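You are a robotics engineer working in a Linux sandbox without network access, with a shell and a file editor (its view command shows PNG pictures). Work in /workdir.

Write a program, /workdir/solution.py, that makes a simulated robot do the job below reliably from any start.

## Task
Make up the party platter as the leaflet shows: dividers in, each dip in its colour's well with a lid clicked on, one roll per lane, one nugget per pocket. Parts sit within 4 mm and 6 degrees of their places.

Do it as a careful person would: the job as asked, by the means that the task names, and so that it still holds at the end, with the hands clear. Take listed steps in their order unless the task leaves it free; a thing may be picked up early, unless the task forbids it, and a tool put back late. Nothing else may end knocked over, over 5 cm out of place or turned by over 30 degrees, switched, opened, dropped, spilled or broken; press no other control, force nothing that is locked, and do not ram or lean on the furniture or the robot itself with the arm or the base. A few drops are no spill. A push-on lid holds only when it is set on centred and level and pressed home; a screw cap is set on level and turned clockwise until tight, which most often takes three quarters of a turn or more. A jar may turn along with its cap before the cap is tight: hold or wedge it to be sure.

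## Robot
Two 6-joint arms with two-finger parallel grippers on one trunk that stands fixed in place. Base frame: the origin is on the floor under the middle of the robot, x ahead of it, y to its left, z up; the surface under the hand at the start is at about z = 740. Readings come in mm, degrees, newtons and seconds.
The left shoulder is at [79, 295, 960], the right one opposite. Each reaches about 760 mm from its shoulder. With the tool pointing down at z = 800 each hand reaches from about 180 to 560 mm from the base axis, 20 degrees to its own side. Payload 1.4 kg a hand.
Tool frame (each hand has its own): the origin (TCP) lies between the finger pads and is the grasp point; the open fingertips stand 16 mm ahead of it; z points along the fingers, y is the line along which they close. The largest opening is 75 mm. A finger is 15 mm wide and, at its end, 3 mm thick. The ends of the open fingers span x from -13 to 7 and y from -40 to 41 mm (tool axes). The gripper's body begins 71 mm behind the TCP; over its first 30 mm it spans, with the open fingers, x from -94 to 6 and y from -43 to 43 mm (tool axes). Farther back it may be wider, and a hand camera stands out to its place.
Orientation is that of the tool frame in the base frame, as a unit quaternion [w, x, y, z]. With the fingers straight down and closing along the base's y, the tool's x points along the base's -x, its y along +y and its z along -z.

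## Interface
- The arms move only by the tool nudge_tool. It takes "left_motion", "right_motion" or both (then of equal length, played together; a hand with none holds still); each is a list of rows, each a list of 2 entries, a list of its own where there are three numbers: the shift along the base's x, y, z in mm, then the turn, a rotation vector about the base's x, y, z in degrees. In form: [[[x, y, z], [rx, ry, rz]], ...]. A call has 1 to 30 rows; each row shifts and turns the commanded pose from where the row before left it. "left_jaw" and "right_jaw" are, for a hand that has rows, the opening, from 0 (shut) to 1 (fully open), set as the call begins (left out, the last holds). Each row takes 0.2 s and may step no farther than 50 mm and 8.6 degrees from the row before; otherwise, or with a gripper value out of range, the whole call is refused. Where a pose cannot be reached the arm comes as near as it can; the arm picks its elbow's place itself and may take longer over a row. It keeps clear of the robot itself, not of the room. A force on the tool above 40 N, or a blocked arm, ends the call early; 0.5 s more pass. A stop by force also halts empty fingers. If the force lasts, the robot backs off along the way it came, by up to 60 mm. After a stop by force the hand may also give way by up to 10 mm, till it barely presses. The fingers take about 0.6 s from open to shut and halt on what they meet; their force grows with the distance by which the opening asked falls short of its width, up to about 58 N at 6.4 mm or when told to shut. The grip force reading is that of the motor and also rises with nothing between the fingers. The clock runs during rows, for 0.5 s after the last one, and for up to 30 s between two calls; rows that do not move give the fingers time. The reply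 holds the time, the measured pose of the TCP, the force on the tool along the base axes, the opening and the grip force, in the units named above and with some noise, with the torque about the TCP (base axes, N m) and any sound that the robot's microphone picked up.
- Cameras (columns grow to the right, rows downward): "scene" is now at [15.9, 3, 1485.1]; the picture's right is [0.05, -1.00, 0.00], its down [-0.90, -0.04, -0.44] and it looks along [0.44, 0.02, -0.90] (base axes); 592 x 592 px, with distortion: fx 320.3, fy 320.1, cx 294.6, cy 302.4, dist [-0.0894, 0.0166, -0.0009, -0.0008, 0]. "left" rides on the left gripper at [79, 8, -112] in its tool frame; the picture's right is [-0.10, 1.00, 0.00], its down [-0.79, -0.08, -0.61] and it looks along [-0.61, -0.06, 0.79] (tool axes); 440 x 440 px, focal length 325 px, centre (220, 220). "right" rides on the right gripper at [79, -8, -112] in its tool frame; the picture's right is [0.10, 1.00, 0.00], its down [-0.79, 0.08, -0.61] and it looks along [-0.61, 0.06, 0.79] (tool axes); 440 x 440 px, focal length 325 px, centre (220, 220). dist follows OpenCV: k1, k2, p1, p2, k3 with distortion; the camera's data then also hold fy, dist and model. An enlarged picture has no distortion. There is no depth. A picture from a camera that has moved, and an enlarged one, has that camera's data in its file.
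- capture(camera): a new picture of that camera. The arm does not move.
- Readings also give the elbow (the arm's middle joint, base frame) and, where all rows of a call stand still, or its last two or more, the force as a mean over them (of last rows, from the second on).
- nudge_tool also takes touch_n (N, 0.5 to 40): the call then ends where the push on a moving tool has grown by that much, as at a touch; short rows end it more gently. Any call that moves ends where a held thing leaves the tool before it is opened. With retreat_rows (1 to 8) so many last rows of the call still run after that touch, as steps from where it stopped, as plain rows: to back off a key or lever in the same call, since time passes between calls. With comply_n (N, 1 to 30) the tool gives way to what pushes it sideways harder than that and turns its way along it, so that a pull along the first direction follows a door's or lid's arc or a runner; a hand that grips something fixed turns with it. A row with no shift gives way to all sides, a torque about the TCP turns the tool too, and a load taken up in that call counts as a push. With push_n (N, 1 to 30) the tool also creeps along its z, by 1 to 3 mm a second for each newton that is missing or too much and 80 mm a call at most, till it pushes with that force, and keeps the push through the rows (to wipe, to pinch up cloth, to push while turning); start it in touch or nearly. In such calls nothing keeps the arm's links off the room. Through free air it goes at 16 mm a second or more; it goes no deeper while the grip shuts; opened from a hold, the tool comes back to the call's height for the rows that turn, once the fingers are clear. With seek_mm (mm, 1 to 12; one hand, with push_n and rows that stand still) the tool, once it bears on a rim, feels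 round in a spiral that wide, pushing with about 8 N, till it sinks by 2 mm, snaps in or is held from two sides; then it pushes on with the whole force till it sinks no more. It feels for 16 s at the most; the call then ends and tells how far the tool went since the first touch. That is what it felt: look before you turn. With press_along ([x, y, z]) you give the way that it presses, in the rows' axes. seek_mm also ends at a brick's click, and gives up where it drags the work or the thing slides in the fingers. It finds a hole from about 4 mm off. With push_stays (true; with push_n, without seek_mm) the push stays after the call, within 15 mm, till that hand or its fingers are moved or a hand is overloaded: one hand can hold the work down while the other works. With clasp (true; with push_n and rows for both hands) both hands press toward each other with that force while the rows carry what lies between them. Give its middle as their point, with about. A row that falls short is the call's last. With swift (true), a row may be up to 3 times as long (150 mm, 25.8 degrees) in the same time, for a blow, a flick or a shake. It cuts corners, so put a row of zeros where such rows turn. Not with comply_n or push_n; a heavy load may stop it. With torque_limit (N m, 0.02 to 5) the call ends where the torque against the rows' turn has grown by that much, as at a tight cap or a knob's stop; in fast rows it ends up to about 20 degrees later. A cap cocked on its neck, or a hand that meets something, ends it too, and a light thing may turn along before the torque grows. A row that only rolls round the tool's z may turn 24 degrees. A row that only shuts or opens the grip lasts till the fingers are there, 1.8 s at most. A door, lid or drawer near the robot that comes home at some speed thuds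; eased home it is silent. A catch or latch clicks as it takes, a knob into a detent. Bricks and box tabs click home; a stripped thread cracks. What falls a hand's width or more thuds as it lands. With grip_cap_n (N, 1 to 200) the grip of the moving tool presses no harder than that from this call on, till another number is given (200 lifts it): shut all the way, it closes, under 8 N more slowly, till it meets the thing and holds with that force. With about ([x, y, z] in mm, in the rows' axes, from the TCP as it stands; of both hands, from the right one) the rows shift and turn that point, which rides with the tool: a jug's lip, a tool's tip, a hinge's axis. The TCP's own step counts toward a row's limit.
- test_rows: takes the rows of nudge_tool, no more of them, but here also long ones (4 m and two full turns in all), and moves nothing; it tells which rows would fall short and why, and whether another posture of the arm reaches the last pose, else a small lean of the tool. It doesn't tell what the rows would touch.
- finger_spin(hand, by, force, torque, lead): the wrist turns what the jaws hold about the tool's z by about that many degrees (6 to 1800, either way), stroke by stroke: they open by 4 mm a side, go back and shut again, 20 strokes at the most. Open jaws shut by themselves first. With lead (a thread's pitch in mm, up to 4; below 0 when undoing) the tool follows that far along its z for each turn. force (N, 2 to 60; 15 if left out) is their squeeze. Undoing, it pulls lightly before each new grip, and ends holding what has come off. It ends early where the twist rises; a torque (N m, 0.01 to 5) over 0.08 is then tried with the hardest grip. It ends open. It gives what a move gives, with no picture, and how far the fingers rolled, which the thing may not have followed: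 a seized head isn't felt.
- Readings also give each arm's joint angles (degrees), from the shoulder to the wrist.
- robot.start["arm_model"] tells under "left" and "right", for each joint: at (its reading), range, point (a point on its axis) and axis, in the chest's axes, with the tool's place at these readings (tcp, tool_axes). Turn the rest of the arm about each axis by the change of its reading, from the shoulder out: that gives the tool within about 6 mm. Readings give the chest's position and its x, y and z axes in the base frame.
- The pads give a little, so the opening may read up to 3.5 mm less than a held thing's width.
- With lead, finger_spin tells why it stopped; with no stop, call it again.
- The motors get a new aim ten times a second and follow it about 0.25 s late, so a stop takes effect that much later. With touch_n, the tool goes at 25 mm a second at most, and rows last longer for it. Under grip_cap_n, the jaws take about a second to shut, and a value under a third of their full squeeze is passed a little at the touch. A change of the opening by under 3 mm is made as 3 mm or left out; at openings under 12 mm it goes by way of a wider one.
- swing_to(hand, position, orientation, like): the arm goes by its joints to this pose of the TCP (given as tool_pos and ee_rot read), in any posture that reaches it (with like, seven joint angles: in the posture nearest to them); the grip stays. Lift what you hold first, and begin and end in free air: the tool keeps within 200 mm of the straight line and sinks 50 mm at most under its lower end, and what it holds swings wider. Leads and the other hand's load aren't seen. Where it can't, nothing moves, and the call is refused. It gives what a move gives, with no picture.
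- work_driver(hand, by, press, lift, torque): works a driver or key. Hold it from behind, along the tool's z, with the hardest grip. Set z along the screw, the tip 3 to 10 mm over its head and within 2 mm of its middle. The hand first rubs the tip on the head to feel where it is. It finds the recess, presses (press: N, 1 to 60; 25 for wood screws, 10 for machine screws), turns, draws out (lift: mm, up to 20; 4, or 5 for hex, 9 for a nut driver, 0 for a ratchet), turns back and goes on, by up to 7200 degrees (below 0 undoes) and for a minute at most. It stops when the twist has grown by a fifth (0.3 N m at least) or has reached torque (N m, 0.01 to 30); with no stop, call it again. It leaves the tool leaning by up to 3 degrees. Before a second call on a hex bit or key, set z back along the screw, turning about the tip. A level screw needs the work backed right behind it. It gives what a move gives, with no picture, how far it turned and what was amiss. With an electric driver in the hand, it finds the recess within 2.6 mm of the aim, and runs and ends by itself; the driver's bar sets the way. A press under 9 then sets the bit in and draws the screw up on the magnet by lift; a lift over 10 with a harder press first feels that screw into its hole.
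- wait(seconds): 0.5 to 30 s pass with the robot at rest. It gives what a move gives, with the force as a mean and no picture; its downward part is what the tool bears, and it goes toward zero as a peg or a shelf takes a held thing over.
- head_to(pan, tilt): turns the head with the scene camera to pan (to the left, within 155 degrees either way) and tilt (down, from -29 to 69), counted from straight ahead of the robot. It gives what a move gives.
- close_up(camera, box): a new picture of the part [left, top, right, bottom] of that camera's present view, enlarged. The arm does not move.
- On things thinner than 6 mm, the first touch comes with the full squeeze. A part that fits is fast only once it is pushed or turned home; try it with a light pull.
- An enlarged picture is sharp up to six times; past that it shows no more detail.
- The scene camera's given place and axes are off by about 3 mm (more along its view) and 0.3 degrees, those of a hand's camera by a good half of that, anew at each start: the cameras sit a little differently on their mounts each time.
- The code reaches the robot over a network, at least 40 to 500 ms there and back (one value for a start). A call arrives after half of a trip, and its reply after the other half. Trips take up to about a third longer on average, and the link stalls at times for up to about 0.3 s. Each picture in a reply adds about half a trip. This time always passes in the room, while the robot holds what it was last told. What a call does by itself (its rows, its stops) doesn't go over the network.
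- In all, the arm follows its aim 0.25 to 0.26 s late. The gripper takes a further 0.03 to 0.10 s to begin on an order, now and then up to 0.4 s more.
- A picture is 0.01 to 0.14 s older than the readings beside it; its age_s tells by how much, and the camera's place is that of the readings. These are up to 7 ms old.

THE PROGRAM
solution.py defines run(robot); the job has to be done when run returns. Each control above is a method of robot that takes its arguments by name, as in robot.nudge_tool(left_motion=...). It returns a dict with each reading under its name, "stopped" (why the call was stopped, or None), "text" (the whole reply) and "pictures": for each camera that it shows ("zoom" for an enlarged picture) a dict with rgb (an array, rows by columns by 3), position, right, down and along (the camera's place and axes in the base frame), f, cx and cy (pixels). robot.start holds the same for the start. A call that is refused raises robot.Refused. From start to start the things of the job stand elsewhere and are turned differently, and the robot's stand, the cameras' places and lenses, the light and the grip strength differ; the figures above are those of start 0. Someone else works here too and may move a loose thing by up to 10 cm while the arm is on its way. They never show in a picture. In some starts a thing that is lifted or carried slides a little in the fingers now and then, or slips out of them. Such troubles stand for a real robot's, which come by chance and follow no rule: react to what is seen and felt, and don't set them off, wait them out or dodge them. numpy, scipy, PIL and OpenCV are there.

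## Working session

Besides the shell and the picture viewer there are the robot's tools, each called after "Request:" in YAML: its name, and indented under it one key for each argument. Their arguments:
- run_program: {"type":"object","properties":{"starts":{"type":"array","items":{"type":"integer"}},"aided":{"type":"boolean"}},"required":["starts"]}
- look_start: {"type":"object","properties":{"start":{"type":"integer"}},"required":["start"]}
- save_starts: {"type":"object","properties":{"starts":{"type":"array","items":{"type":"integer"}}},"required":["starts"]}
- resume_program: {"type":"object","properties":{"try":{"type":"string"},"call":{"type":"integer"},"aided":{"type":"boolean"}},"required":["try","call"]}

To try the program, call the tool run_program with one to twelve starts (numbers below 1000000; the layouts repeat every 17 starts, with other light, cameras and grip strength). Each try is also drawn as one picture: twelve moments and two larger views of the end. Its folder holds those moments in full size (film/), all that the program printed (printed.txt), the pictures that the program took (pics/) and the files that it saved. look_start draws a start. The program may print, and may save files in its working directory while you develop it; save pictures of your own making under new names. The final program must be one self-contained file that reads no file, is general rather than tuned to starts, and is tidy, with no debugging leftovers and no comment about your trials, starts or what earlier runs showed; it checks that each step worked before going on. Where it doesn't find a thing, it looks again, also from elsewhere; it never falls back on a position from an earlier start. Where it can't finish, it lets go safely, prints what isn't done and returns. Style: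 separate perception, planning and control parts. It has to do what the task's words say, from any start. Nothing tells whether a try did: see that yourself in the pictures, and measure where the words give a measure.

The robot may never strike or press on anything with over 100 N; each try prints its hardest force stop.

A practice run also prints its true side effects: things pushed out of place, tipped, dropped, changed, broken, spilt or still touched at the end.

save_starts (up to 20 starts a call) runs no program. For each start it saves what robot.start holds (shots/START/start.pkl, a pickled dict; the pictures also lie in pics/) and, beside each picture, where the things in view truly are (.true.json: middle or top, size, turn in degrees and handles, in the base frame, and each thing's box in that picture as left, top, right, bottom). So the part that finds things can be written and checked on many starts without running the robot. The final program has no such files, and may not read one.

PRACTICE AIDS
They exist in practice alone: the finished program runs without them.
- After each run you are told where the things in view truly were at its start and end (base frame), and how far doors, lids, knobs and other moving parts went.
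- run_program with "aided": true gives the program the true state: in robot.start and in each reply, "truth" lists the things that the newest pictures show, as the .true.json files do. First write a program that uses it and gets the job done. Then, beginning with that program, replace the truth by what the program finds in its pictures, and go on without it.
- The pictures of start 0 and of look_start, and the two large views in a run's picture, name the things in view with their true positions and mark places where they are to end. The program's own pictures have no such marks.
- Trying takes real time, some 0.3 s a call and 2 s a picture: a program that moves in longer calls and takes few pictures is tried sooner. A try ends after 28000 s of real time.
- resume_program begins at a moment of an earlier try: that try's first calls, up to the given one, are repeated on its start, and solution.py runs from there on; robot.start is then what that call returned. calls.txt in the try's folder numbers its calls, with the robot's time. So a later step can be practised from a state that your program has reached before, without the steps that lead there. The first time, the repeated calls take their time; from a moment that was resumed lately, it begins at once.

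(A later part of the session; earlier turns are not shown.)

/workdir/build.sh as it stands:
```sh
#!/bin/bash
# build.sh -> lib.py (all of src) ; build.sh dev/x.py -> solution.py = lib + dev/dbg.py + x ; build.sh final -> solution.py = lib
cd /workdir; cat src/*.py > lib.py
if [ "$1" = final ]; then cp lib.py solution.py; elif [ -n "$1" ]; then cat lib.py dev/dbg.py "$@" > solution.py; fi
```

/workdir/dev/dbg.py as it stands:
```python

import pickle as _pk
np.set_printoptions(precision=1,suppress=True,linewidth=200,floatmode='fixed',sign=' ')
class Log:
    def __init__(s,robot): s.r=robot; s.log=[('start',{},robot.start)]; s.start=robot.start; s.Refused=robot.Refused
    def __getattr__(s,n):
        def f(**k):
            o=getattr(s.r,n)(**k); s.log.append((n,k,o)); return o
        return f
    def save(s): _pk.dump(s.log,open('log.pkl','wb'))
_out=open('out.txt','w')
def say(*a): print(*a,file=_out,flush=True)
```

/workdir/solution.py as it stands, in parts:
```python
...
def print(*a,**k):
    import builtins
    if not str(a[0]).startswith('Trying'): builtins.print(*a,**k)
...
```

View /workdir/tmp/a.png

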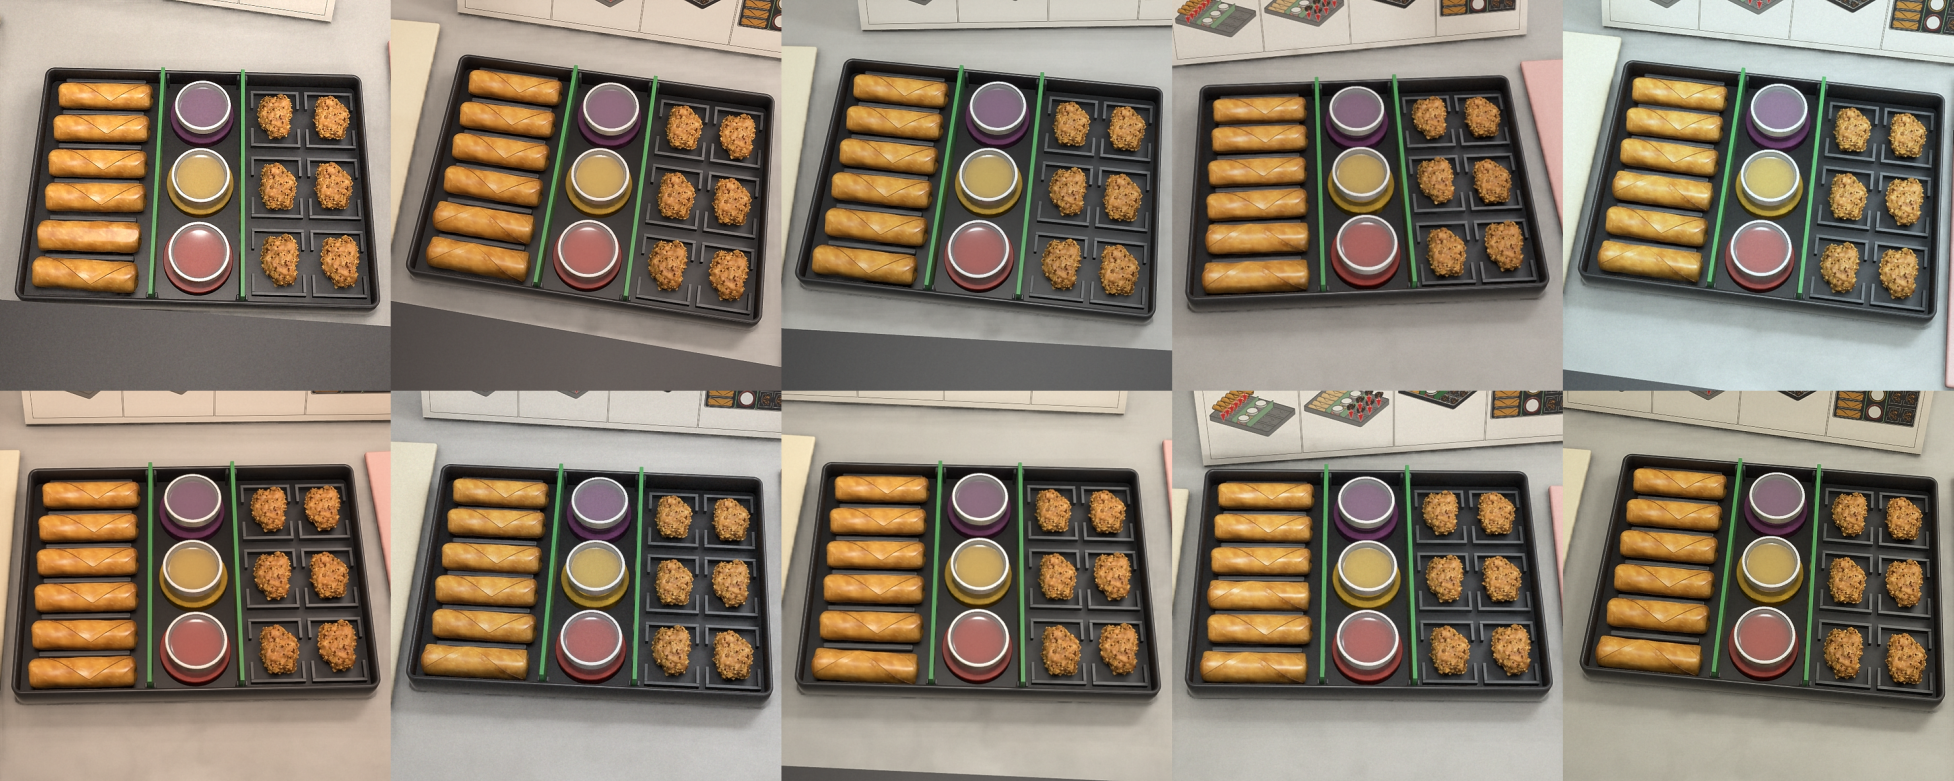

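```bash
cd /workdir && cat src/30_parts.py src/40_views.py
```

```text
# ======================================================================================
# The platter and its parts
# ======================================================================================

TABLE = 740.0
BOARD, BOARD_HALF = 8.0, np.array([172.5, 128.0])
BOARD_TOP = block([*BOARD_HALF, 0])[[0, 2, 6, 4]] + UP * BOARD
LEAFLET = np.array([(x, y, z) for y in (-210, 210) for x, z in ((0, 0), (150, 262), (190, 0))], float)

# The platter's frame lies on the table under its middle, with y toward the lanes.
PLATTER_HALF = np.array([125.1, 170.0])
FLOOR, RIB_TOP, RING_TOP, RIM_TOP = 6.0, 11.2, 16.4, 26.6
RING_INNER, RING_OUTER = 22.45, 33.95
WELLS = [(x, 0.0) for x in (78.0, 0.0, -78.0)]
SLOTS = [(0.0, 42.4), (0.0, -42.4)]
LANE_PITCH, RIB_SPAN = 39.45, (62.4, 149.1)
LANES = [(k * LANE_PITCH, 106.0) for k in (2.5, 1.5, 0.5, -0.5, -1.5, -2.5)]
POCKETS = [(x, y) for y in (-136.0, -78.0) for x in (78.0, 0.0, -78.0)]
POCKET_HALF = np.array([31.5, 24.5])


def platter_relief(points):
    """The platter's height at points of its own frame."""
    x, y = points[..., 0], points[..., 1]
    rim = outside_box(points, PLATTER_HALF)
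    low_walls = (abs(wrap(x, LANE_PITCH)) < 1.7) & (y > RIB_SPAN[0]) & (y < RIB_SPAN[1])
    high_walls = abs(abs(y) - SLOTS[0][1]) < 6
    for pocket in POCKETS:
        low_walls |= abs(outside_box(points[..., :2] - pocket, POCKET_HALF)) < 1.7
    for well in WELLS:
        high_walls |= abs(np.hypot(x - well[0], y - well[1]) - (RING_INNER + RING_OUTER) / 2) < 6
    return np.select([rim > 0, rim > -3.2, high_walls, low_walls], [0, RIM_TOP, RING_TOP, RIB_TOP], FLOOR)


@dataclass(frozen=True, eq=False)
class Kind:
    """A sort of part. Its frame lies in its middle, with x along its length and z up."""
    name: str
    count: int
    half: np.ndarray
    hull: np.ndarray
    sole: tuple                # half the length and half the width of what it stands on
    grip_force: float
    entry: float               # how high above its place it meets the place's walls
    near_enough: tuple         # how many mm and degrees from its place it may seem to be
    round: bool = False
    outline: np.ndarray = None     # of a piece of food
    give: float = 0.0          # by how much a soft one may be squeezed in the grip

    @property
    def food(self):
        return self.outline is not None


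def lathe(*rings, count=16):
    return np.vstack([circle(count) * radius + UP * z for radius, z in rings])


def roll_shape(*half_section):
    section = np.vstack([half_section, np.multiply(half_section, (-1, 1))])
    return np.vstack([np.c_[np.full(len(section), x), section * size]
                      for x, size in ((-49.8, 0.74), (-45.1, 1), (45.1, 1), (49.8, 0.74))])


# A roll as the fingers meet it, and as it is seen, with its flanks sagging.
ROLL_HULL = roll_shape((0, 11.4), (6.4, 10.7), (10.6, 8.5), (13.3, 5.1), (14.2, 0), (13.3, -5.1), (10.6, -8.5), (6.4, -10.7), (0, -11.4))
ROLL_OUTLINE = roll_shape((4, 10.4), (10.2, 6.7), (15, -1.5), (14.3, -7), (9, -11.4))

# A nugget as it is seen, crumbs and all.
NUGGET_OUTLINE = np.array([
    [4, 0, 11], [-5.5, 3.5, 11], [1, -7, 10.5], [6.5, 6, 9.5], [-13, -1.5, 11.5], [12, -5.5, 10], [-4.5, 11, 9.5],
    [15, 4, 7.5], [7.5, -13, 9], [6.5, 13, 6.5], [-14.5, -7.5, 9], [0.5, -17.5, 6.5], [16.5, 11.5, 4],
    [-20.5, 4, 4], [18.5, -16, 4.5], [-1, 19.5, 3.5], [-17.5, -15.5, 2], [7.5, -18.5, 3], [10.5, 17, 3],
    [25.5, -9, 3], [-9, 17.5, 2.5], [23, 12.5, -1], [-23.5, 3.5, -3], [6.5, 18.5, 2], [-22, -13, 0], [-24, 0, 1],
    [23.5, -11, -7], [-5, 18, -3], [-15.5, -14.5, -10], [23, 9, -8], [5.5, -19, -2], [-22.5, -6.5, -9],
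    [24, -10, -8.5], [-9.5, 16, -4.5], [-3.5, -16, -8.5], [21.5, 14.5, -7], [-23, 3, -9], [15, -16, -6],
    [-7.5, -12.5, -11.5], [-13, 3.5, -10], [3, 8, -10.5], [7, -1, -11], [-2.5, 2.5, -11]])
NUGGET_HULL = NUGGET_OUTLINE * [0.98, 0.93, 0.96]

DIVIDER = Kind("divider", 2, np.array([120, 2, 19.0]), block([120, 2, 19]), (120, 2), 45, 21, (3.8, 3))
CUP = Kind("dip", 3, np.array([25.5, 25.5, 16]), lathe((20, -16), (25.5, 16), count=32), (20, 20), 10, 10.5, (4, 8), round=True)
LID = Kind("lid", 3, np.array([28.7, 28.7, 4.4]), lathe((28.7, -4.4), (28.7, 4.4)), (28, 28), 10, 6, (2.6, 4), round=True)
ROLL = Kind("roll", 6, np.array([50.3, 14.3, 11.5]), ROLL_HULL, (47, 5), 1.6, 9, (3.0, 4.2), outline=ROLL_OUTLINE, give=4.0)
NUGGET = Kind("nugget", 6, np.array([24.3, 17.8, 11]), NUGGET_HULL, (15, 11), 6.5, 7, (2.5, 4.2), outline=NUGGET_OUTLINE)
SAUCE_RADIUS, SAUCE_LEVEL, CUP_LIP = 23.3, 11.0, (24.2, 25.6)
SAUCE = replace(CUP, outline=lathe((18.3, -15.7), (22.6, 11.5), count=60))     # as it shows through a cup's wall
ON_EDGE = 45.0                                     # a part that slants more than this lies on its edge or its side
CUP_ON_SIDE = 80.0                                 # the slant of a cup that has fallen over
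ROLL_LEAN = 28.0                                   # a roll beside a board may lean on it by this much, unseen
LID_INNER, LID_OVERLAP = 26.1, 6.0
DIVIDER_RIDGE = 119.4, 2.0, 16.5                   # where a divider's ends and its top edge show
CLIPS = [box((x - 13, -8, -19), (x + 13, 8, -6)) for x in (-81, 81)]     # in which a divider stands at first

LEAFLET_STEPS = [(DIVIDER, SLOTS), (CUP, WELLS), (LID, WELLS), (ROLL, LANES), (NUGGET, POCKETS)]


def fallen(kind, pose):
    return kind is CUP and slant(pose) > ON_EDGE


def upturned(pose):
    return slant(pose) > 180 - ON_EDGE


@dataclass(eq=False)
class Part:
    kind: Kind
    pose: np.ndarray
    hue: float = 0.0           # of a dip's sauce

    @property
    def centre(self):
        return self.pose[:3, 3]

    @property
    def corners(self):
        return apply(self.pose, self.kind.hull)


@dataclass(eq=False)
class Place:
    """Where the leaflet wants a part, in the platter's frame."""
    kind: Kind
    pose: np.ndarray
    hue: float = 0.0           # of a well's ring
    clicked: bool = False      # the lid at this place has gone home
    balked: bool = False       # it has been pressed in vain
    tries: int = 0

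    @classmethod
    def at(cls, kind, spot):
        foot = FLOOR + (2 * CUP.half[2] - LID_OVERLAP if kind is LID else 0)
        return cls(kind, frame((*spot, foot + kind.half[2]), rz(90 if kind is ROLL else 0)))


# ======================================================================================
# Perception: pictures and edge fitting
# ======================================================================================

def stated_pose(picture):
    axes = np.column_stack([picture[k] for k in ("right", "down", "along")])
    return frame(picture["position"], rot(rotvec(axes)))


def sample(image, uv):
    uv = (uv - 0.5).astype(np.float32)
    return cv2.remap(image, uv[..., 0], uv[..., 1], cv2.INTER_LINEAR, borderMode=cv2.BORDER_REPLICATE)


def fill(mask, uv, value=1):
    cv2.fillPoly(mask, [np.round((np.clip(uv, -1e5, 1e5) - 0.5) * 4).astype(np.int32)], value, shift=2)


class View:
    """A picture, where its camera stood, and which of its pixels the robot and the leaflet cover."""

    def __init__(self, picture, pose, camera):
        self.camera, self.pose, self.stated = camera, pose, stated_pose(picture)
        self.rgb = np.asarray(picture["rgb"])[..., :3].astype(np.float32)
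        self.focal = np.array([picture["f"], picture.get("fy", picture["f"])])
        self.centre = np.array([picture["cx"], picture["cy"]])
        self.distortion = picture.get("dist")
        self.covered = self.covered_by_robot = np.zeros(self.rgb.shape[:2], np.uint8)
        self.layers = {}
        self.sighted = False       # whether its pose has been set by the platter in it

    @property
    def eye(self):
        return self.pose[:3, 3]

    def local(self, points):
        return (np.asarray(points, float) - self.eye) @ self.pose[:3, :3]

    def project(self, points):
        X = self.local(points)
        xy = X[..., :2] / np.maximum(X[..., 2:], 1.0)
        if self.distortion is not None:
            k1, k2, p1, p2 = self.distortion[:4]
            x, y = xy[..., 0], xy[..., 1]
            r = x * x + y * y
            g = 1 + k1 * r + k2 * r * r
            xy = np.stack([x * g + 2 * p1 * x * y + p2 * (r + 2 * x * x),
                           y * g + p1 * (r + 2 * y * y) + 2 * p2 * x * y], -1)
        return xy * self.focal + self.centre

    def scale(self, point):
        """Pixels per mm at a point."""
        return self.focal[0] / max(self.local(point)[2], 1.0)

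    def clear(self, uv, covered=None):
        """Which pixels lie inside the picture and are not covered."""
        covered = self.covered if covered is None else covered
        size = np.array(covered.shape[::-1])
        at = np.clip(uv, 0, size - 1).astype(int)
        return ((uv > 2) & (uv < size - 2)).all(-1) & (covered[at[..., 1], at[..., 0]] == 0)

    def layer(self, make):
        if make not in self.layers:
            self.layers[make] = make(self).astype(np.float32)
        return self.layers[make]

    def cover(self, mask, points, margin=1.0):
        """Marks in a mask what a convex body hides."""
        near, depth = 20.0, self.local(points)[:, 2:]
        ahead = depth[:, 0] > near
        if ahead.any():
            a, b, da, db = points[ahead, None], points[None, ~ahead], depth[ahead, None], depth[None, ~ahead]
            points = np.vstack([points[ahead], (a + (b - a) * (da - near) / (da - db)).reshape(-1, 3)])
            hull = cv2.convexHull(np.clip(self.project(points), -1e4, 1e4).astype(np.float32))[:, 0]
            fill(mask, hull)
            width = int(np.clip(2 * margin * self.scale(points.mean(0)), 1, 60))
            cv2.polylines(mask, [hull.astype(np.int32)], True, 1, width)

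    def without(self, bodies):
        """The mask of what is covered anyway or by some convex bodies."""
        mask = self.covered.copy()
        for points in bodies:
            self.cover(mask, points)
        return mask

    def cover_hand(self, tool, gap):
        for side in (-1, 1):
            finger = (FINGER_OUTLINE + [0, gap / 2, 0]) * [1, side, 1]
            fill(self.covered, self.project(apply(tool, finger)))
        body = [(6, -70, -66), (6, 70, -66), (20, 70, -110), (20, -70, -110)]
        fill(self.covered, self.project(apply(tool, body)))
        self.covered = cv2.dilate(self.covered, np.ones((7, 7)))

    def cover_arm(self, hand, q):
        points, tool = chain(hand, q)
        points = np.vstack([shoulder(hand) - UP * 60, points])
        for link, radius in zip(zip(points, points[1:]), (42, 42, 42, 48)):
            self.cover(self.covered, np.vstack([end + block([radius] * 3) for end in link]))
        for low, high in (((-94, -62, -170), (10, 62, -50)), ((-45, -52, -50), (10, 52, 16)),
                          ((0, -22, -145), (105, 22, -110))):
            self.cover(self.covered, apply(tool, box(low, high)))

    def flatten(self, image, grid, covered=None):
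        """The image as it would look from straight above, and where that is known."""
        uv = self.project(grid)
        seen = self.clear(uv, covered) & (self.local(grid)[..., 2] > 20)
        return sample(image, uv), seen


def ground_grid(low, high, z, step):
    x, y = np.meshgrid(np.arange(low[0], high[0], step), np.arange(low[1], high[1], step), indexing="ij")
    return np.stack([x, y, np.full_like(x, z, dtype=float)], -1)


def smooth(image, sigma):
    return cv2.GaussianBlur(image.astype(np.float32), (0, 0), sigma)


def outside_box(points, half, rounding=0.0):
    """The distance from the outline of a rounded rectangle, below zero inside."""
    d = abs(points[..., :2]) - half[:2] + rounding
    return np.linalg.norm(np.maximum(d, 0), axis=-1) + np.minimum(d.max(-1), 0) - rounding


def search_shape(view, image, grid, bands, size, yaws, count=1, apart=0, covered=None):
    """Slides a shape over a top view of the image; gives the best places as (score, pose).

    bands(points) tells which points lie in the shape's bright band and which in its dark one.
    """
    top, seen = view.flatten(image, grid, covered)
    step = grid[1, 0, 0] - grid[0, 0, 0]
    y, x, width, length = cv2.boundingRect(seen.astype(np.uint8))
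    if not width:
        return []
    top, seen, grid = (a[x:x + length, y:y + width].astype(np.float32) for a in (top, seen, grid))
    size = np.ceil(size / step) * step
    around = ground_grid((-size, -size), (size + 0.1, size + 0.1), 0, step)

    def mean(band):
        kernel = (band / band.sum()).astype(np.float32)
        total, share = (cv2.filter2D(a, -1, kernel, borderType=cv2.BORDER_CONSTANT) for a in (top * seen, seen))
        return total / np.maximum(share, 0.05), share

    scores = []
    for yaw in yaws:
        (bright, share), (dark, dark_share) = map(mean, bands(around @ rz(yaw)))
        scores.append((bright - dark) * ramp(np.minimum(share, dark_share + 0.2), 0.4, 0.9) ** 0.5)
    score, turn, found = np.max(scores, 0), np.argmax(scores, 0), []
    for _ in range(count):
        at = np.unravel_index(score.argmax(), score.shape)
        found.append((float(score[at]), frame(grid[at], rz(yaws[turn[at]]))))
        score[np.linalg.norm(grid - grid[at], axis=-1) < apart] = -1
    return found


@dataclass
class Edges:
    """Points of a model at which a layer of the picture falls off, or shows a bright stripe."""
    points: np.ndarray
    outward: np.ndarray        # across the edge, at right angles to the line of sight
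    layer: object
    least: float               # the weakest step that counts
    half_width: float = 0.0    # of a stripe, in pixels
    weight: float = 1.0
    farther: float = 1.0       # how many times farther than others they are looked for
    sure: bool = True          # whether they show against any background
    swells: bool = True        # whether they move out when the outline seems wider


def across(view, points, tangents, outward):
    m = unit(np.cross(tangents, points - view.eye))
    return m * np.sign((m * outward).sum(-1, keepdims=True))


def silhouette(view, points, spacing):
    """Evenly spread points on the outline of a convex body, and the directions out of it."""
    uv = view.project(points).astype(np.float32)
    ring = points[cv2.convexHull(uv, returnPoints=False)[:, 0]]
    ring = np.vstack([ring, ring[:1]])
    run = np.r_[0, np.cumsum(np.linalg.norm(np.diff(view.project(ring), axis=0), axis=1))]
    step = spacing * view.scale(points.mean(0))

    def at(s):
        return np.column_stack([np.interp(s % run[-1], run, ring[:, k]) for k in range(3)])

    s = np.linspace(0, run[-1], max(int(run[-1] / step), 8), endpoint=False)
    found = at(s)
    return found, across(view, found, at(s + step / 2) - at(s - step / 2), found - points.mean(0))


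def find_edges(view, edges, reach, covered=None):
    """Looks across each edge. Gives its offset in mm, whether it is in view and whether it was found."""
    uv = view.project(edges.points)
    normal = unit(edges.outward @ view.pose[:3, :2])
    tangent = normal[:, ::-1] * [1, -1]
    pixels = ((view.project(edges.points + edges.outward) - uv) * normal).sum(1)
    span = max(reach * float(np.median(pixels)), 1.5)
    offsets = np.linspace(-span, span, min(2 * int(span * 3) + 1, 81))
    image = view.layer(edges.layer)

    def line(at):
        return sum(sample(image, uv[:, None] + normal[:, None] * at[..., None] + tangent[:, None] * k)
                   for k in (-1.5, 0, 1.5)) / 3

    def fall(at):
        at = np.broadcast_to(at, (len(uv), len(offsets)))
        return line(at - 0.8) - line(at + 0.8)

    width = np.reshape(edges.half_width, (-1, 1))
    step = np.minimum(fall(offsets + width), -fall(offsets - width)) if width.any() else fall(offsets)
    best = (step * (1 - 0.4 * (offsets / span) ** 2)).argmax(1)
    inner = best.clip(1, len(offsets) - 2)
    a, b, c = (step[np.arange(len(uv)), inner + k] for k in (-1, 0, 1))
    offset = offsets[inner] + (offsets[1] - offsets[0]) * np.clip((a - c) / np.minimum(a - 2 * b + c, -1e-6) / 2, -1, 1)
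    visible = view.clear(uv, covered) & (view.local(edges.points)[:, 2] > 20)
    found = visible & (best == inner) & (b > edges.least) & view.clear(uv + normal * offset[:, None], covered)
    return offset / np.maximum(pixels, 1e-3), visible, found


@dataclass
class Fit:
    pose: np.ndarray
    information: np.ndarray    # what the edges alone tell of the pose
    matched: int
    visible: int

    @property
    def share(self):
        return self.matched / max(self.visible, 1)


def fit_pose(edges_at, expected, doubt, reaches, noise, start=None, swell=1e-3):
    """Moves a model until its edges lie on those of the pictures.

    edges_at(pose) lists (view, edges, covered). doubt is the covariance of the expected pose,
    reaches tell how far to look in each round, noise is the scatter of one edge point, and swell
    is by how much the whole outline may be wider or narrower than the model's.
    """
    pose = expected if start is None else start
    prior = np.diag(np.full(7, swell ** -2.0))
    prior[:6, :6] = np.linalg.inv(doubt)
    fit = Fit(pose, np.zeros((6, 6)), 0, 0)
    for reach in reaches:
        rows, offsets, weights, visible = [np.zeros((0, 7))], [np.zeros(0)], [np.zeros((0, 2))], 0
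        for view, edges, covered in edges_at(pose):
            if len(edges.points):
                offset, shown, found = find_edges(view, edges, reach * edges.farther, covered)
                m = edges.outward[found]
                rows.append(np.c_[m, np.cross(edges.points[found] - pose[:3, 3], m) * DEG, np.full(len(m), edges.swells)])
                offsets.append(offset[found])
                weights.append(np.tile([edges.weight, edges.farther], (len(m), 1)))
                visible += int((shown if edges.sure else found).sum())
        J, offset, (weight, farther) = np.vstack(rows), np.concatenate(offsets), np.vstack(weights).T
        away, change = np.r_[difference(expected, pose), 0], np.zeros(7)
        for width in np.geomspace(max(reach, noise), max(reach / 5, noise), 6):
            w = weight / (1 + ((offset - J @ change) / (width * farther)) ** 2) ** 2 / noise ** 2
            information = J.T @ (J * w[:, None])
            change = np.linalg.solve(information + prior, J.T @ (w * offset) + prior @ away)
        pose = changed(pose, change[:6])
        fit = Fit(pose, information[:6, :6], int((abs(offset - J @ change) < 1.5 * noise).sum()), visible)
    return fit


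def spread(shift, turn):
    return np.diag(np.r_[np.broadcast_to(shift, 3), np.broadcast_to(turn, 3)] ** 2.0)
```

```bash
cd /workdir && cat src/50_platter.py src/57_furniture.py src/65_cameras.py src/70_room.py
```

```text
# ======================================================================================
# Perception: the platter, and the calibration of arms and cameras on it
# ======================================================================================

def redness_of_light(view):
    """The red channel, in which all three wells' rings stand out from the black platter."""
    return smooth(view.rgb[..., 0], 0.7)


def darkness(view):
    return -smooth(view.rgb.max(2), 0.7)


def colourfulness(view):
    rgb = smooth(view.rgb, 0.8)
    return (rgb.max(2) - rgb.min(2)) / (rgb.max(2) + 25)


def platter_lines():
    """Points and outward directions of the rings, the rim, the low walls and the ends of the lanes' ribs."""
    ring = circle(36)
    rings = [(np.r_[well, RING_TOP] + ring * radius, ring * side)
             for well in WELLS for radius, side in ((RING_OUTER, 1), (RING_INNER, -1))]

    def line(a, b, z, count, outward):
        return np.linspace(np.r_[a, z], np.r_[b, z], count), np.tile(outward, (count, 1))

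    (hx, hy), (px, py) = PLATTER_HALF, POCKET_HALF
    rim = [line((s * hx, 15 - hy), (s * hx, hy - 15), RIM_TOP, 31, (s, 0, 0)) for s in (-1, 1)]
    rim += [line((15 - hx, s * hy), (hx - 15, s * hy), RIM_TOP, 23, (0, s, 0)) for s in (-1, 1)]
    walls = [line((k * LANE_PITCH, RIB_SPAN[0] + 6), (k * LANE_PITCH, RIB_SPAN[1] - 6), RIB_TOP, 10, (1, 0, 0))
             for k in range(-2, 3)]
    for (x, y), s in itertools.product(POCKETS, (-1, 1)):
        walls.append(line((x + s * px, y - 18), (x + s * px, y + 18), RIB_TOP, 5, (1, 0, 0)))
        walls += [line((x + s * 15, y + t * py), (x + s * 26, y + t * py), RIB_TOP, 2, (0, 1, 0)) for t in (-1, 1)]
    ends = [line((-2 * LANE_PITCH, y), (2 * LANE_PITCH, y), RIB_TOP, 5, (0, s, 0)) for y, s in zip(RIB_SPAN, (-1, 1))]
    return [tuple(np.vstack(part).astype(float) for part in zip(*group)) for group in (rings, rim, walls, ends)]


PLATTER_LINES = platter_lines()


def platter_edges(view, pose, covered, walls):
    found = []
    for group, (points, outward) in zip(("rings", "rim", "walls", "ends"), PLATTER_LINES):
        points, outward = apply(pose, points), outward @ pose[:3, :3].T
        m = across(view, points, np.cross(pose[:3, 2], outward), outward)
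        if group == "rings":
            found.append(Edges(points, m, redness_of_light, 6))
        elif group == "rim":
            against_ground = ((view.eye - points) * outward).sum(1) < -10
            found.append(Edges(points[against_ground], m[against_ground], darkness, 8))
        elif walls and group == "ends":
            found.append(Edges(points, m, redness_of_light, 3))
        elif walls:
            width = 1.6 * (m * outward).sum(1) * view.focal[0] / np.maximum(view.local(points)[:, 2], 20)
            found.append(Edges(points, m, redness_of_light, 3, width))
    return [(view, edges, covered) for edges in found]


def fit_platter(view, expected, doubt, covered=None, start=None, wide=False):
    if wide:
        start = fit_pose(lambda T: platter_edges(view, T, covered, False), expected, doubt, (7, 7, 4), 1.0, start).pose
    return fit_pose(lambda T: platter_edges(view, T, covered, True), expected, doubt, (3, 2, 1.2), 0.5, start)


def align_rings(view, expected):
    """Slides and turns the three rings over the picture; for a camera that is not yet calibrated."""
    colour = smooth(np.clip((view.layer(colourfulness) - 0.25) * 5, 0, 1), 2.5) * (view.covered == 0)
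    ring = circle(16)
    bands = [(view.project(apply(expected, np.vstack([np.r_[well, RING_TOP - 2] + ring * radius for well in WELLS]))),
              weight) for radius, weight in ((28, 1.0), (12, -0.6), (44, -0.6))]
    middle = bands[0][0].mean(0)
    slides = ground_grid((-66, -66), (67, 67), 0, 3)[..., :2].reshape(-1, 1, 2)
    best = []
    for angle, zoom in itertools.product(range(-9, 10, 3), (0.92, 1, 1.08)):
        M = rz(angle)[:2, :2] * zoom
        score = sum(weight * sample(colour, (uv - middle) @ M.T + middle + slides).sum(1) for uv, weight in bands)
        best.append((score.max(), angle, zoom, *slides[score.argmax(), 0]))
    _, angle, zoom, *slide = max(best)
    depth = view.local(expected[:3, 3])[2]
    here = view.local(expected[:3, 3]) + np.r_[np.array(slide) * depth / view.focal, 0]
    return frame(apply(view.pose, here / zoom), rot(unit(expected[:3, 3] - view.eye) * angle) @ expected[:3, :3])


def search_platter(view):
    """The pose of the dark tray in a picture of the whole table."""
    def bands(points):
        outside = outside_box(points, PLATTER_HALF)
        return (outside > 2) & (outside < 12), (outside < 0) & (outside > -14)

    grid = ground_grid((100, -500), (850, 500), TABLE + RIM_TOP - 4, 2.5)
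    light = np.log(10 - view.layer(darkness))
    (_, pose), = search_shape(view, light, grid, bands, 230, np.arange(-50, 50, 2.0))
    return shifted(pose, UP * (4 - RIM_TOP))


class Calibration:
    """A Kalman filter over the scene camera's error, both arms' errors and the platter's pose.

    Every sight of the platter narrows them down.
    """
    SLICES = {"scene": slice(0, 6), "left": slice(6, 18), "right": slice(18, 30), "platter": slice(30, 33)}
    UNMODELLED = {"scene": spread(0.1, 0.01), "left": spread(0.6, 0.16), "right": spread(0.6, 0.16)}

    def __init__(self):
        self.state = np.zeros(33)
        self.covariance = np.diag(np.array([3.0] * 3 + [0.25] * 3 + ArmModel.DOUBT * 2 + [1.0] * 3) ** 2)

    def arm(self, hand, state=None):
        return ArmModel(hand, (self.state if state is None else state)[self.SLICES[hand]])

    def camera(self, name, stated, state=None):
        """Where a camera truly is, given its pose as stated."""
        if name == "scene":
            return changed(stated, (self.state if state is None else state)[:6])
        arm = self.arm(name, state)
        return arm.true_pose(solve_joints(name, stated @ inverse(camera_mount(name)))) @ arm.mount

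    def platter(self, state=None):
        x, y, yaw = (self.state if state is None else state)[30:]
        return frame((x, y, TABLE), rz(yaw))

    def loosen_platter(self, shift, turn, pose=None):
        if pose is not None:
            self.state[30:] = pose[0, 3], pose[1, 3], heading(pose)
        self.covariance[30:, 30:] += np.diag([shift ** 2, shift ** 2, turn ** 2])

    def linearised(self, view, relative, state):
        def miss(x):
            return difference(self.camera(view.camera, view.stated, x) @ relative, self.platter(x))

        here, H = miss(state), np.zeros((6, 33))
        for k in np.r_[self.SLICES[view.camera], self.SLICES["platter"]]:
            H[:, k] = (here - miss(state + 0.05 * np.eye(33)[k])) / 0.05
        A = lever(self.platter(state)[:3, 3] - view.eye)
        return here, H, A @ self.UNMODELLED[view.camera] @ A.T

    def doubt(self, view):
        """The covariance of the platter's pose as this view should show it."""
        _, H, unmodelled = self.linearised(view, inverse(view.pose) @ self.platter(), self.state)
        return H @ self.covariance @ H.T + unmodelled

    def update(self, view, expected, doubt, fit):
        """Takes in a fit that was drawn toward `expected`; moves the view's camera to suit."""
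        information = fit.information + np.eye(6) * 1e-4
        pull = np.linalg.solve(information, np.linalg.solve(doubt, difference(fit.pose, expected)))
        relative = inverse(view.pose) @ changed(fit.pose, pull)
        state = self.state
        for _ in range(3):
            miss, H, unmodelled = self.linearised(view, relative, state)
            S = H @ self.covariance @ H.T + unmodelled + np.linalg.inv(information)
            gain = self.covariance @ H.T @ np.linalg.inv(S)
            state = self.state + gain @ (miss + H @ (state - self.state))
        self.state, self.covariance = state, self.covariance - gain @ S @ gain.T
        self.covariance = (self.covariance + self.covariance.T) / 2
        view.pose, view.sighted = self.platter() @ inverse(fit.pose) @ view.pose, True


def edge_strength(view):
    light = np.log(smooth(view.rgb, 0.8) + 10)
    light = np.dstack([light[..., 1], 2 * (light[..., :2] - light[..., 1:])])
    slope = np.sqrt(sum((d ** 2).sum(-1) for d in np.gradient(light, axis=(0, 1))))
    return np.where(view.covered_by_robot, 0.6, ramp(slope, 0.01, 0.05))


def ink(view):
    light = smooth(view.rgb[..., 1], 1.0)
    return ramp(light / (cv2.dilate(light, np.ones((25, 25))) + 1), 0.85, 0.55)


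class Pattern:
    """Points of a thing that stands on the table, with how much of a picture's layer each should show."""

    def __init__(self, layer, points, weights):
        self.layer, self.points, self.weights = layer, points, weights

    def search(self, view, middle, reach, step=5, turns=range(-12, 13, 2), distrust=0.2):
        """The pose, within a reach of another, at which the pattern lies best on a picture.

        Poses much nearer or farther than the one given have to fit better.
        """
        places = ground_grid(middle[:2, 3] - reach, middle[:2, 3] + reach, TABLE, step).reshape(-1, 1, 3)
        turned = middle[:3, :3] @ rz(np.array(turns))
        scores = np.array([sample(view.layer(self.layer), view.project(places + self.points @ R.T)) @ self.weights
                           for R in turned]) - distrust * ((places[:, 0, 0] - middle[0, 3]) / reach[0]) ** 2
        turn, place = np.unravel_index(scores.argmax(), scores.shape)
        return frame(places[place, 0], turned[turn])

    def refine(self, view, pose):
        return self.search(view, pose, (14, 14), 1, np.arange(-2, 2.1, 0.5), 0)


def board_pattern():
    outline = np.vstack([np.linspace(a, b, 16)[1:-1] for a, b in zip(BOARD_TOP, np.roll(BOARD_TOP, 1, 0))])
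    return Pattern(edge_strength, outline, np.full(len(outline), 1 / len(outline)))


def leaflet_pattern():
    """The leaflet's face bears two rows of four drawings, each shaped like a diamond."""
    across, up = combinations(np.arange(-187, 188, 17), np.arange(0.06, 0.8, 0.047))
    drawn = abs(across % 102 - 51) / 48 + abs(up % 0.425 - 0.2) / 0.095 < 1
    return Pattern(ink, np.c_[up * LEAFLET[1, 0], across, up * LEAFLET[1, 2]], (drawn - drawn.mean()) / drawn.sum())


BOARD_PATTERN, LEAFLET_PATTERN = board_pattern(), leaflet_pattern()


def search_furniture(view, platter):
    """The board on each side of the platter, and the leaflet that leans back behind it."""
    boards = [BOARD_PATTERN.search(view, frame(platter[:3, 3] + (-10, side * 380, 0)), (130, 95)) for side in (1, -1)]
    leaflet = LEAFLET_PATTERN.search(view, frame(platter[:3, 3] + (230, 0, 0)), (130, 200), step=10)
    return [BOARD_PATTERN.refine(view, board) for board in boards], LEAFLET_PATTERN.refine(view, leaflet)
class Cameras:
    """Takes pictures, and marks in each what the robot and the leaflet cover."""

    def __init__(self, robot, arms, table):
        self.robot, self.arms, self.table = robot, arms, table
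        self.whole_scene = None

    def view(self, camera, picture):
        view = View(picture, self.table.calibration.camera(camera, stated_pose(picture)), camera)
        for arm in self.arms.values():
            if arm.hand == camera:
                view.cover_hand(view.pose @ inverse(arm.model.mount), arm.gap)
            else:
                view.cover_arm(arm.hand, arm.joints + arm.model.offsets)
        view.cover(view.covered, box(PLATE_LOW, PLATE_HIGH), 3)
        view.covered_by_robot = view.covered.copy()
        if self.table.leaflet is not None:
            view.cover(view.covered, apply(self.table.leaflet, LEAFLET), 4)
        return view

    def capture(self, camera):
        return self.view(camera, self.robot.capture(camera=camera)["pictures"][camera])

    def overview(self):
        self.whole_scene = self.capture("scene")
        return self.whole_scene

    def close_up(self, points):
        uv = self.whole_scene.project(points)
        size = np.array(self.whole_scene.covered.shape[::-1]) - 1
        half = min(np.ptp(uv, axis=0).max(), size.min()) / 2
        middle = np.clip((uv.min(0) + uv.max(0)) / 2, half, size - half)
        reply = self.robot.close_up(camera="scene", box=[int(v) for v in (*(middle - half), *(middle + half))])
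        return self.view("scene", reply["pictures"]["zoom"])

    def platter(self):
        return self.close_up(apply(self.table.platter, box((-135, -180, 15), (135, 180, 15))))

    def sides(self):
        y = self.table.platter[1, 3]
        return [self.close_up(box((160, y + side * 150, TABLE), (far, y + side * 560, TABLE)))
                for side, far in ((1, 820), (-1, 700))]


# ======================================================================================
# Planning: where a hand fits
# ======================================================================================

CARRY_HEIGHT = TABLE + 60      # above everything that lies on the table
HALF_TABLE = 640.0             # the hands stay within this much to either side of the middle between the boards


def finger_points(shut, opened):
    """Points on both fingers, from the pads at one opening to the backs at a wider one."""
    points = []
    for z in (16, 13, 9, 4, -2, -9, -17, -26, -38, -52, -66):
        back = np.interp(z, (-70, -25, 2, 14, 16), (-70, -42, -16, -7, -4))
        front = np.interp(z, (11, 16), (8, 5))
        thickness = np.interp(z, (-66, -53, -30, -5, 11, 16), (24, 22, 13, 4.6, 3, 2))
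        xs = np.linspace(back, front, 5)
        points += [(x, side * y, z) for x in xs for side in (-1, 1) for y in (shut / 2 + 1, opened / 2 + thickness)]
    return np.array(points)


CAMERA_POINTS = np.vstack([lathe((15, -21), (26, -5), (24, 12)), [(0, 0, -26)]])[:, ::-1] * [-1, 1, 1] + [86, 0, -129]
BODY_POINTS = np.vstack([surface((-98, -52, -104), (10, 52, -68), 14), CAMERA_POINTS,
                         lathe((38, -125), (55, -150), (75, -175), (70, -220)) - [WRIST_TO_TCP[0], 0, 0]])


def hand_points(shut, opened):
    return np.vstack([finger_points(shut, opened), BODY_POINTS])


def guarded_points(gap):
    """The edges of the boxes around a hand that the robot keeps clear of its own body."""
    boxes = [((-9, 7), gap / 2 + 3.3, (-20, 16)), ((-52, 6.5), gap / 2 + 13.8, (-51, -22)),
             ((-85, 6), gap / 2 + 24, (-68, -51)), ((-94, 6), 43, (-101, -71))]
    edges = [combinations(xs, (-y, y), np.linspace(*zs, 7)).T for xs, y, zs in boxes]
    return np.vstack(edges + [CAMERA_POINTS])


def strain(model, tools, gap):
    """How awkward some tool poses are for an arm; infinite where it cannot take them."""
    q = model.joints(tools)
    low, high = JOINT_LOW + np.maximum(-model.offsets - 1, 0), JOINT_HIGH - np.maximum(model.offsets - 1, 0)
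    slack = np.nan_to_num(np.minimum(q - low, high - q), nan=-1)
    stretch = 6 * ramp(np.nan_to_num(q[..., 2]), 62, JOINT_LOW[2]) ** 2
    cost = np.where(slack.min(-1) > 0, (ramp(slack, 14, 0) ** 2).sum(-1) + stretch, np.inf)
    near = np.isfinite(cost) & (tools[..., 0, 3] < PLATE_HIGH[0] + 200)
    points = apply(forward(model.hand, q[near]), guarded_points(gap))
    from_plate = np.linalg.norm(np.maximum(np.maximum(PLATE_LOW - points, points - PLATE_HIGH), 0), axis=-1)
    from_arm = np.linalg.norm((points - shoulder(model.hand))[..., :2], axis=-1) - 62
    room = np.minimum(from_plate, from_arm).min(-1, initial=np.inf)
    cost[near] += np.where(room > 8, ramp(room, 20, 8) ** 2, np.inf)
    return cost


class Room:
    """A map of how high things reach, in cells of one mm."""
    LOW, HIGH = np.array([60, -760]), np.array([1000, 760])

    def __init__(self, table, without=None):
        self.cells = np.full(self.HIGH - self.LOW, TABLE, np.float32)
        self.widened = {}
        for board in table.boards:
            self.add(apply(board, box((*-BOARD_HALF, 0), (*BOARD_HALF, BOARD))))
        middle = np.mean([board[1, 3] for board in table.boards])
        for side in (-1, 1):
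            self.fence(middle + side * HALF_TABLE, side)
        for pair, clip in itertools.product(table.clips, CLIPS):
            self.add(apply(pair, clip))
        self.add_relief(table.platter, block([*PLATTER_HALF, 0]), platter_relief)
        self.add_relief(table.leaflet, LEAFLET, lambda points: np.interp(points[..., 0], *LEAFLET[:3, ::2].T, 0, 0)
                        * (abs(points[..., 1]) < LEAFLET[:, 1].max()))
        for part in table.parts:
            if part is not without:
                self.add(part.corners)

    def window(self, points):
        low, high = (np.clip(v[:2], self.LOW, self.HIGH).astype(int) for v in (points.min(0) - 2, points.max(0) + 3))
        (a, b), (c, d) = low - self.LOW, high - self.LOW
        return self.cells[a:c, b:d], low, high

    def add(self, corners):
        cells, low, _ = self.window(corners)
        if cells.size:
            body = np.zeros(cells.shape, np.float32)
            outline = cv2.convexHull((corners[:, 1::-1] - low[::-1]).astype(np.float32))[:, 0]
            fill(body, outline, float(corners[:, 2].max()))
            np.maximum(cells, body, out=cells)

    def fence(self, y, side):
        """Bars everything to one side of a line."""
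        self.cells[:, (np.arange(self.LOW[1], self.HIGH[1]) - y) * side > 0] = 2 * TABLE

    def add_relief(self, pose, corners, relief):
        cells, low, high = self.window(apply(pose, corners))
        points = apply(inverse(pose), ground_grid(low + 0.5, high, TABLE, 1))
        np.maximum(cells, TABLE + relief(points).astype(np.float32), out=cells)

    def height(self, points, margin):
        """The highest thing within a margin of each point."""
        if margin not in self.widened:
            disc = cv2.getStructuringElement(cv2.MORPH_ELLIPSE if margin < 6 else cv2.MORPH_RECT, (2 * margin + 1,) * 2)
            self.widened[margin] = cv2.dilate(self.cells, disc)
        at = (np.clip(points[..., :2], self.LOW, self.HIGH - 1) - self.LOW).astype(int)
        return self.widened[margin][at[..., 0], at[..., 1]]

    def clearance(self, poses, points, margin):
        """How far a body stays above everything, at each of some poses."""
        points = apply(poses, points)
        return (points[..., 2] - self.height(points, margin)).min(-1)


def way_out(tool):
    """The line along which open fingers come and go: upward, clear of the plate, and along their pads."""
    closing = tool[..., :3, 1]
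    wish = UP + [0.6, 0, 0] * ramp(apply(tool, [[0, 0, FINGER_TIP]])[..., 0] - PLATE_HIGH[0], 45, 20)
    return unit(wish - closing * (closing * wish).sum(-1, keepdims=True))


def hovering(tool, foot):
    """The pose on the way out at which a part's foot has risen to the carrying height."""
    way = way_out(tool)
    return shifted(tool, way * np.maximum(CARRY_HEIGHT - foot, 30) / way[..., 2:])


def route(model, room, start, end, points, gap):
    """Joint angles that lead from one posture to another with the hand's points in free air.

    The way keeps well ahead of the plate. An arm that starts beyond its limits has a few steps to get back within them.
    """
    ends = model.true_pose(np.array([start, end]))
    count = int(max(norm(difference(*ends)[:3]) / 22, abs(end - start).max() / 5)) + 3
    t = np.linspace(0, 1, count)[:, None]
    direct = model.true_pose(start + (end - start) * t)
    lowest = apply(direct, points)[..., 2].min(1, keepdims=True)
    floor, bulge = min(lowest[0, 0], lowest[-1, 0]), np.minimum(1.4 * np.sin(np.pi * t), 1)
    inward = (shoulder(model.hand) + [290, 0, 0] - direct[:, :3, 3]) * [1, 1, 0]
    for rise, pull in ((0, 0), (0, 0.15), (35, 0), (35, 0.3), (90, 0), (90, 0.4), (90, 0.8), (160, 0.8)):
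        tools = shifted(direct, UP * np.maximum(floor + rise * bulge - lowest, 0) + pull * bulge * inward)
        tools[1:-1, 0, 3] = np.maximum(tools[1:-1, 0, 3], PLATE_HIGH[0] + 60)
        able = np.isfinite(strain(model, tools[:-1], gap))
        if able[1 if able[0] else 3:].all():
            clearance = room.clearance(tools, points, 12)
            if clearance.min() >= min(6, clearance[0], clearance[-1]):
                return model.joints(tools[1:])
    return None


def lookout(model, room, target, yaw, tilt=0.0, distance=280.0):
    """A tool pose, as near to the wish as may be, from which the hand's camera sees a point past the fingers."""
    turn, nod, lean, farther = combinations(range(-60, 61, 10), range(-40, 31, 10), (-20, 0, 20), (-0.25, 0, 0.25, 0.5))
    R = pointing(yaw + turn, tilt + nod, lean)
    ahead = model.mount[:3, 3] + np.outer(distance * (1 + farther), model.mount[:3, :3] @ [0, -0.17, 1])
    tools = frame(target - (R @ ahead[..., None])[..., 0], R)
    cost = (turn / 30) ** 2 + (nod / 25) ** 2 + (lean / 20) ** 2 + (farther / 0.25) ** 2 + 2 * strain(model, tools, FULL_GAP)
    points = hand_points(FULL_GAP, FULL_GAP)
    cost[(room.clearance(tools, points, 25) < 20) | (apply(tools, points)[..., 2].min(1) < CARRY_HEIGHT)] = np.inf
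    return tools[cost.argmin()] if np.isfinite(cost.min()) else None
```

```bash
cd /workdir && ./build.sh final && python3 - <<'EOF'
import ast,re,collections
src=open('solution.py').read(); t=ast.parse(src)
defs=collections.Counter(); uses=collections.Counter()
for n in ast.walk(t):
    if isinstance(n,(ast.FunctionDef,ast.ClassDef)): defs[n.name]+=1
    elif isinstance(n,ast.Name): (defs if isinstance(n.ctx,ast.Store) else uses)[n.id]+=1
    elif isinstance(n,ast.Attribute): (defs if isinstance(n.ctx,ast.Store) else uses)[n.attr]+=1
    elif isinstance(n,ast.arg): defs[n.arg]+=1
    elif isinstance(n,ast.alias): defs[n.asname or n.name]+=1
print('unused',[k for k in defs if not uses[k]])
import builtins
print('undefined',[n.id for n in ast.walk(t) if isinstance(n,ast.Name) and n.id not in defs and not hasattr(builtins,n.id)])
print('longest line',max(map(len,src.splitlines())),'lines',len(src.splitlines()))
EOF
grep -n -i "open(\|pickle\|truth\|print(\|trial\|start [0-9]\|debug\|TODO\|sleep" solution.py
```

```text
unused ['__init__', '_']
undefined ['refusal', 'error', 'refusal']
longest line 137 lines 2631
2561:        print("Trying anew:", setback)
2618:            print(f"Not done: {place.kind.name} {self.table.places_of(place.kind).index(place) + 1}")
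2620:            print("The platter is made up.")
2628:        print("Giving up:", setback)
```

```bash
cd /workdir && cp solution.py tmp/final_075.py; md5sum solution.py
```

```text
efd6398aa3b6e3aaaf306e25989e8ba2  solution.py
```

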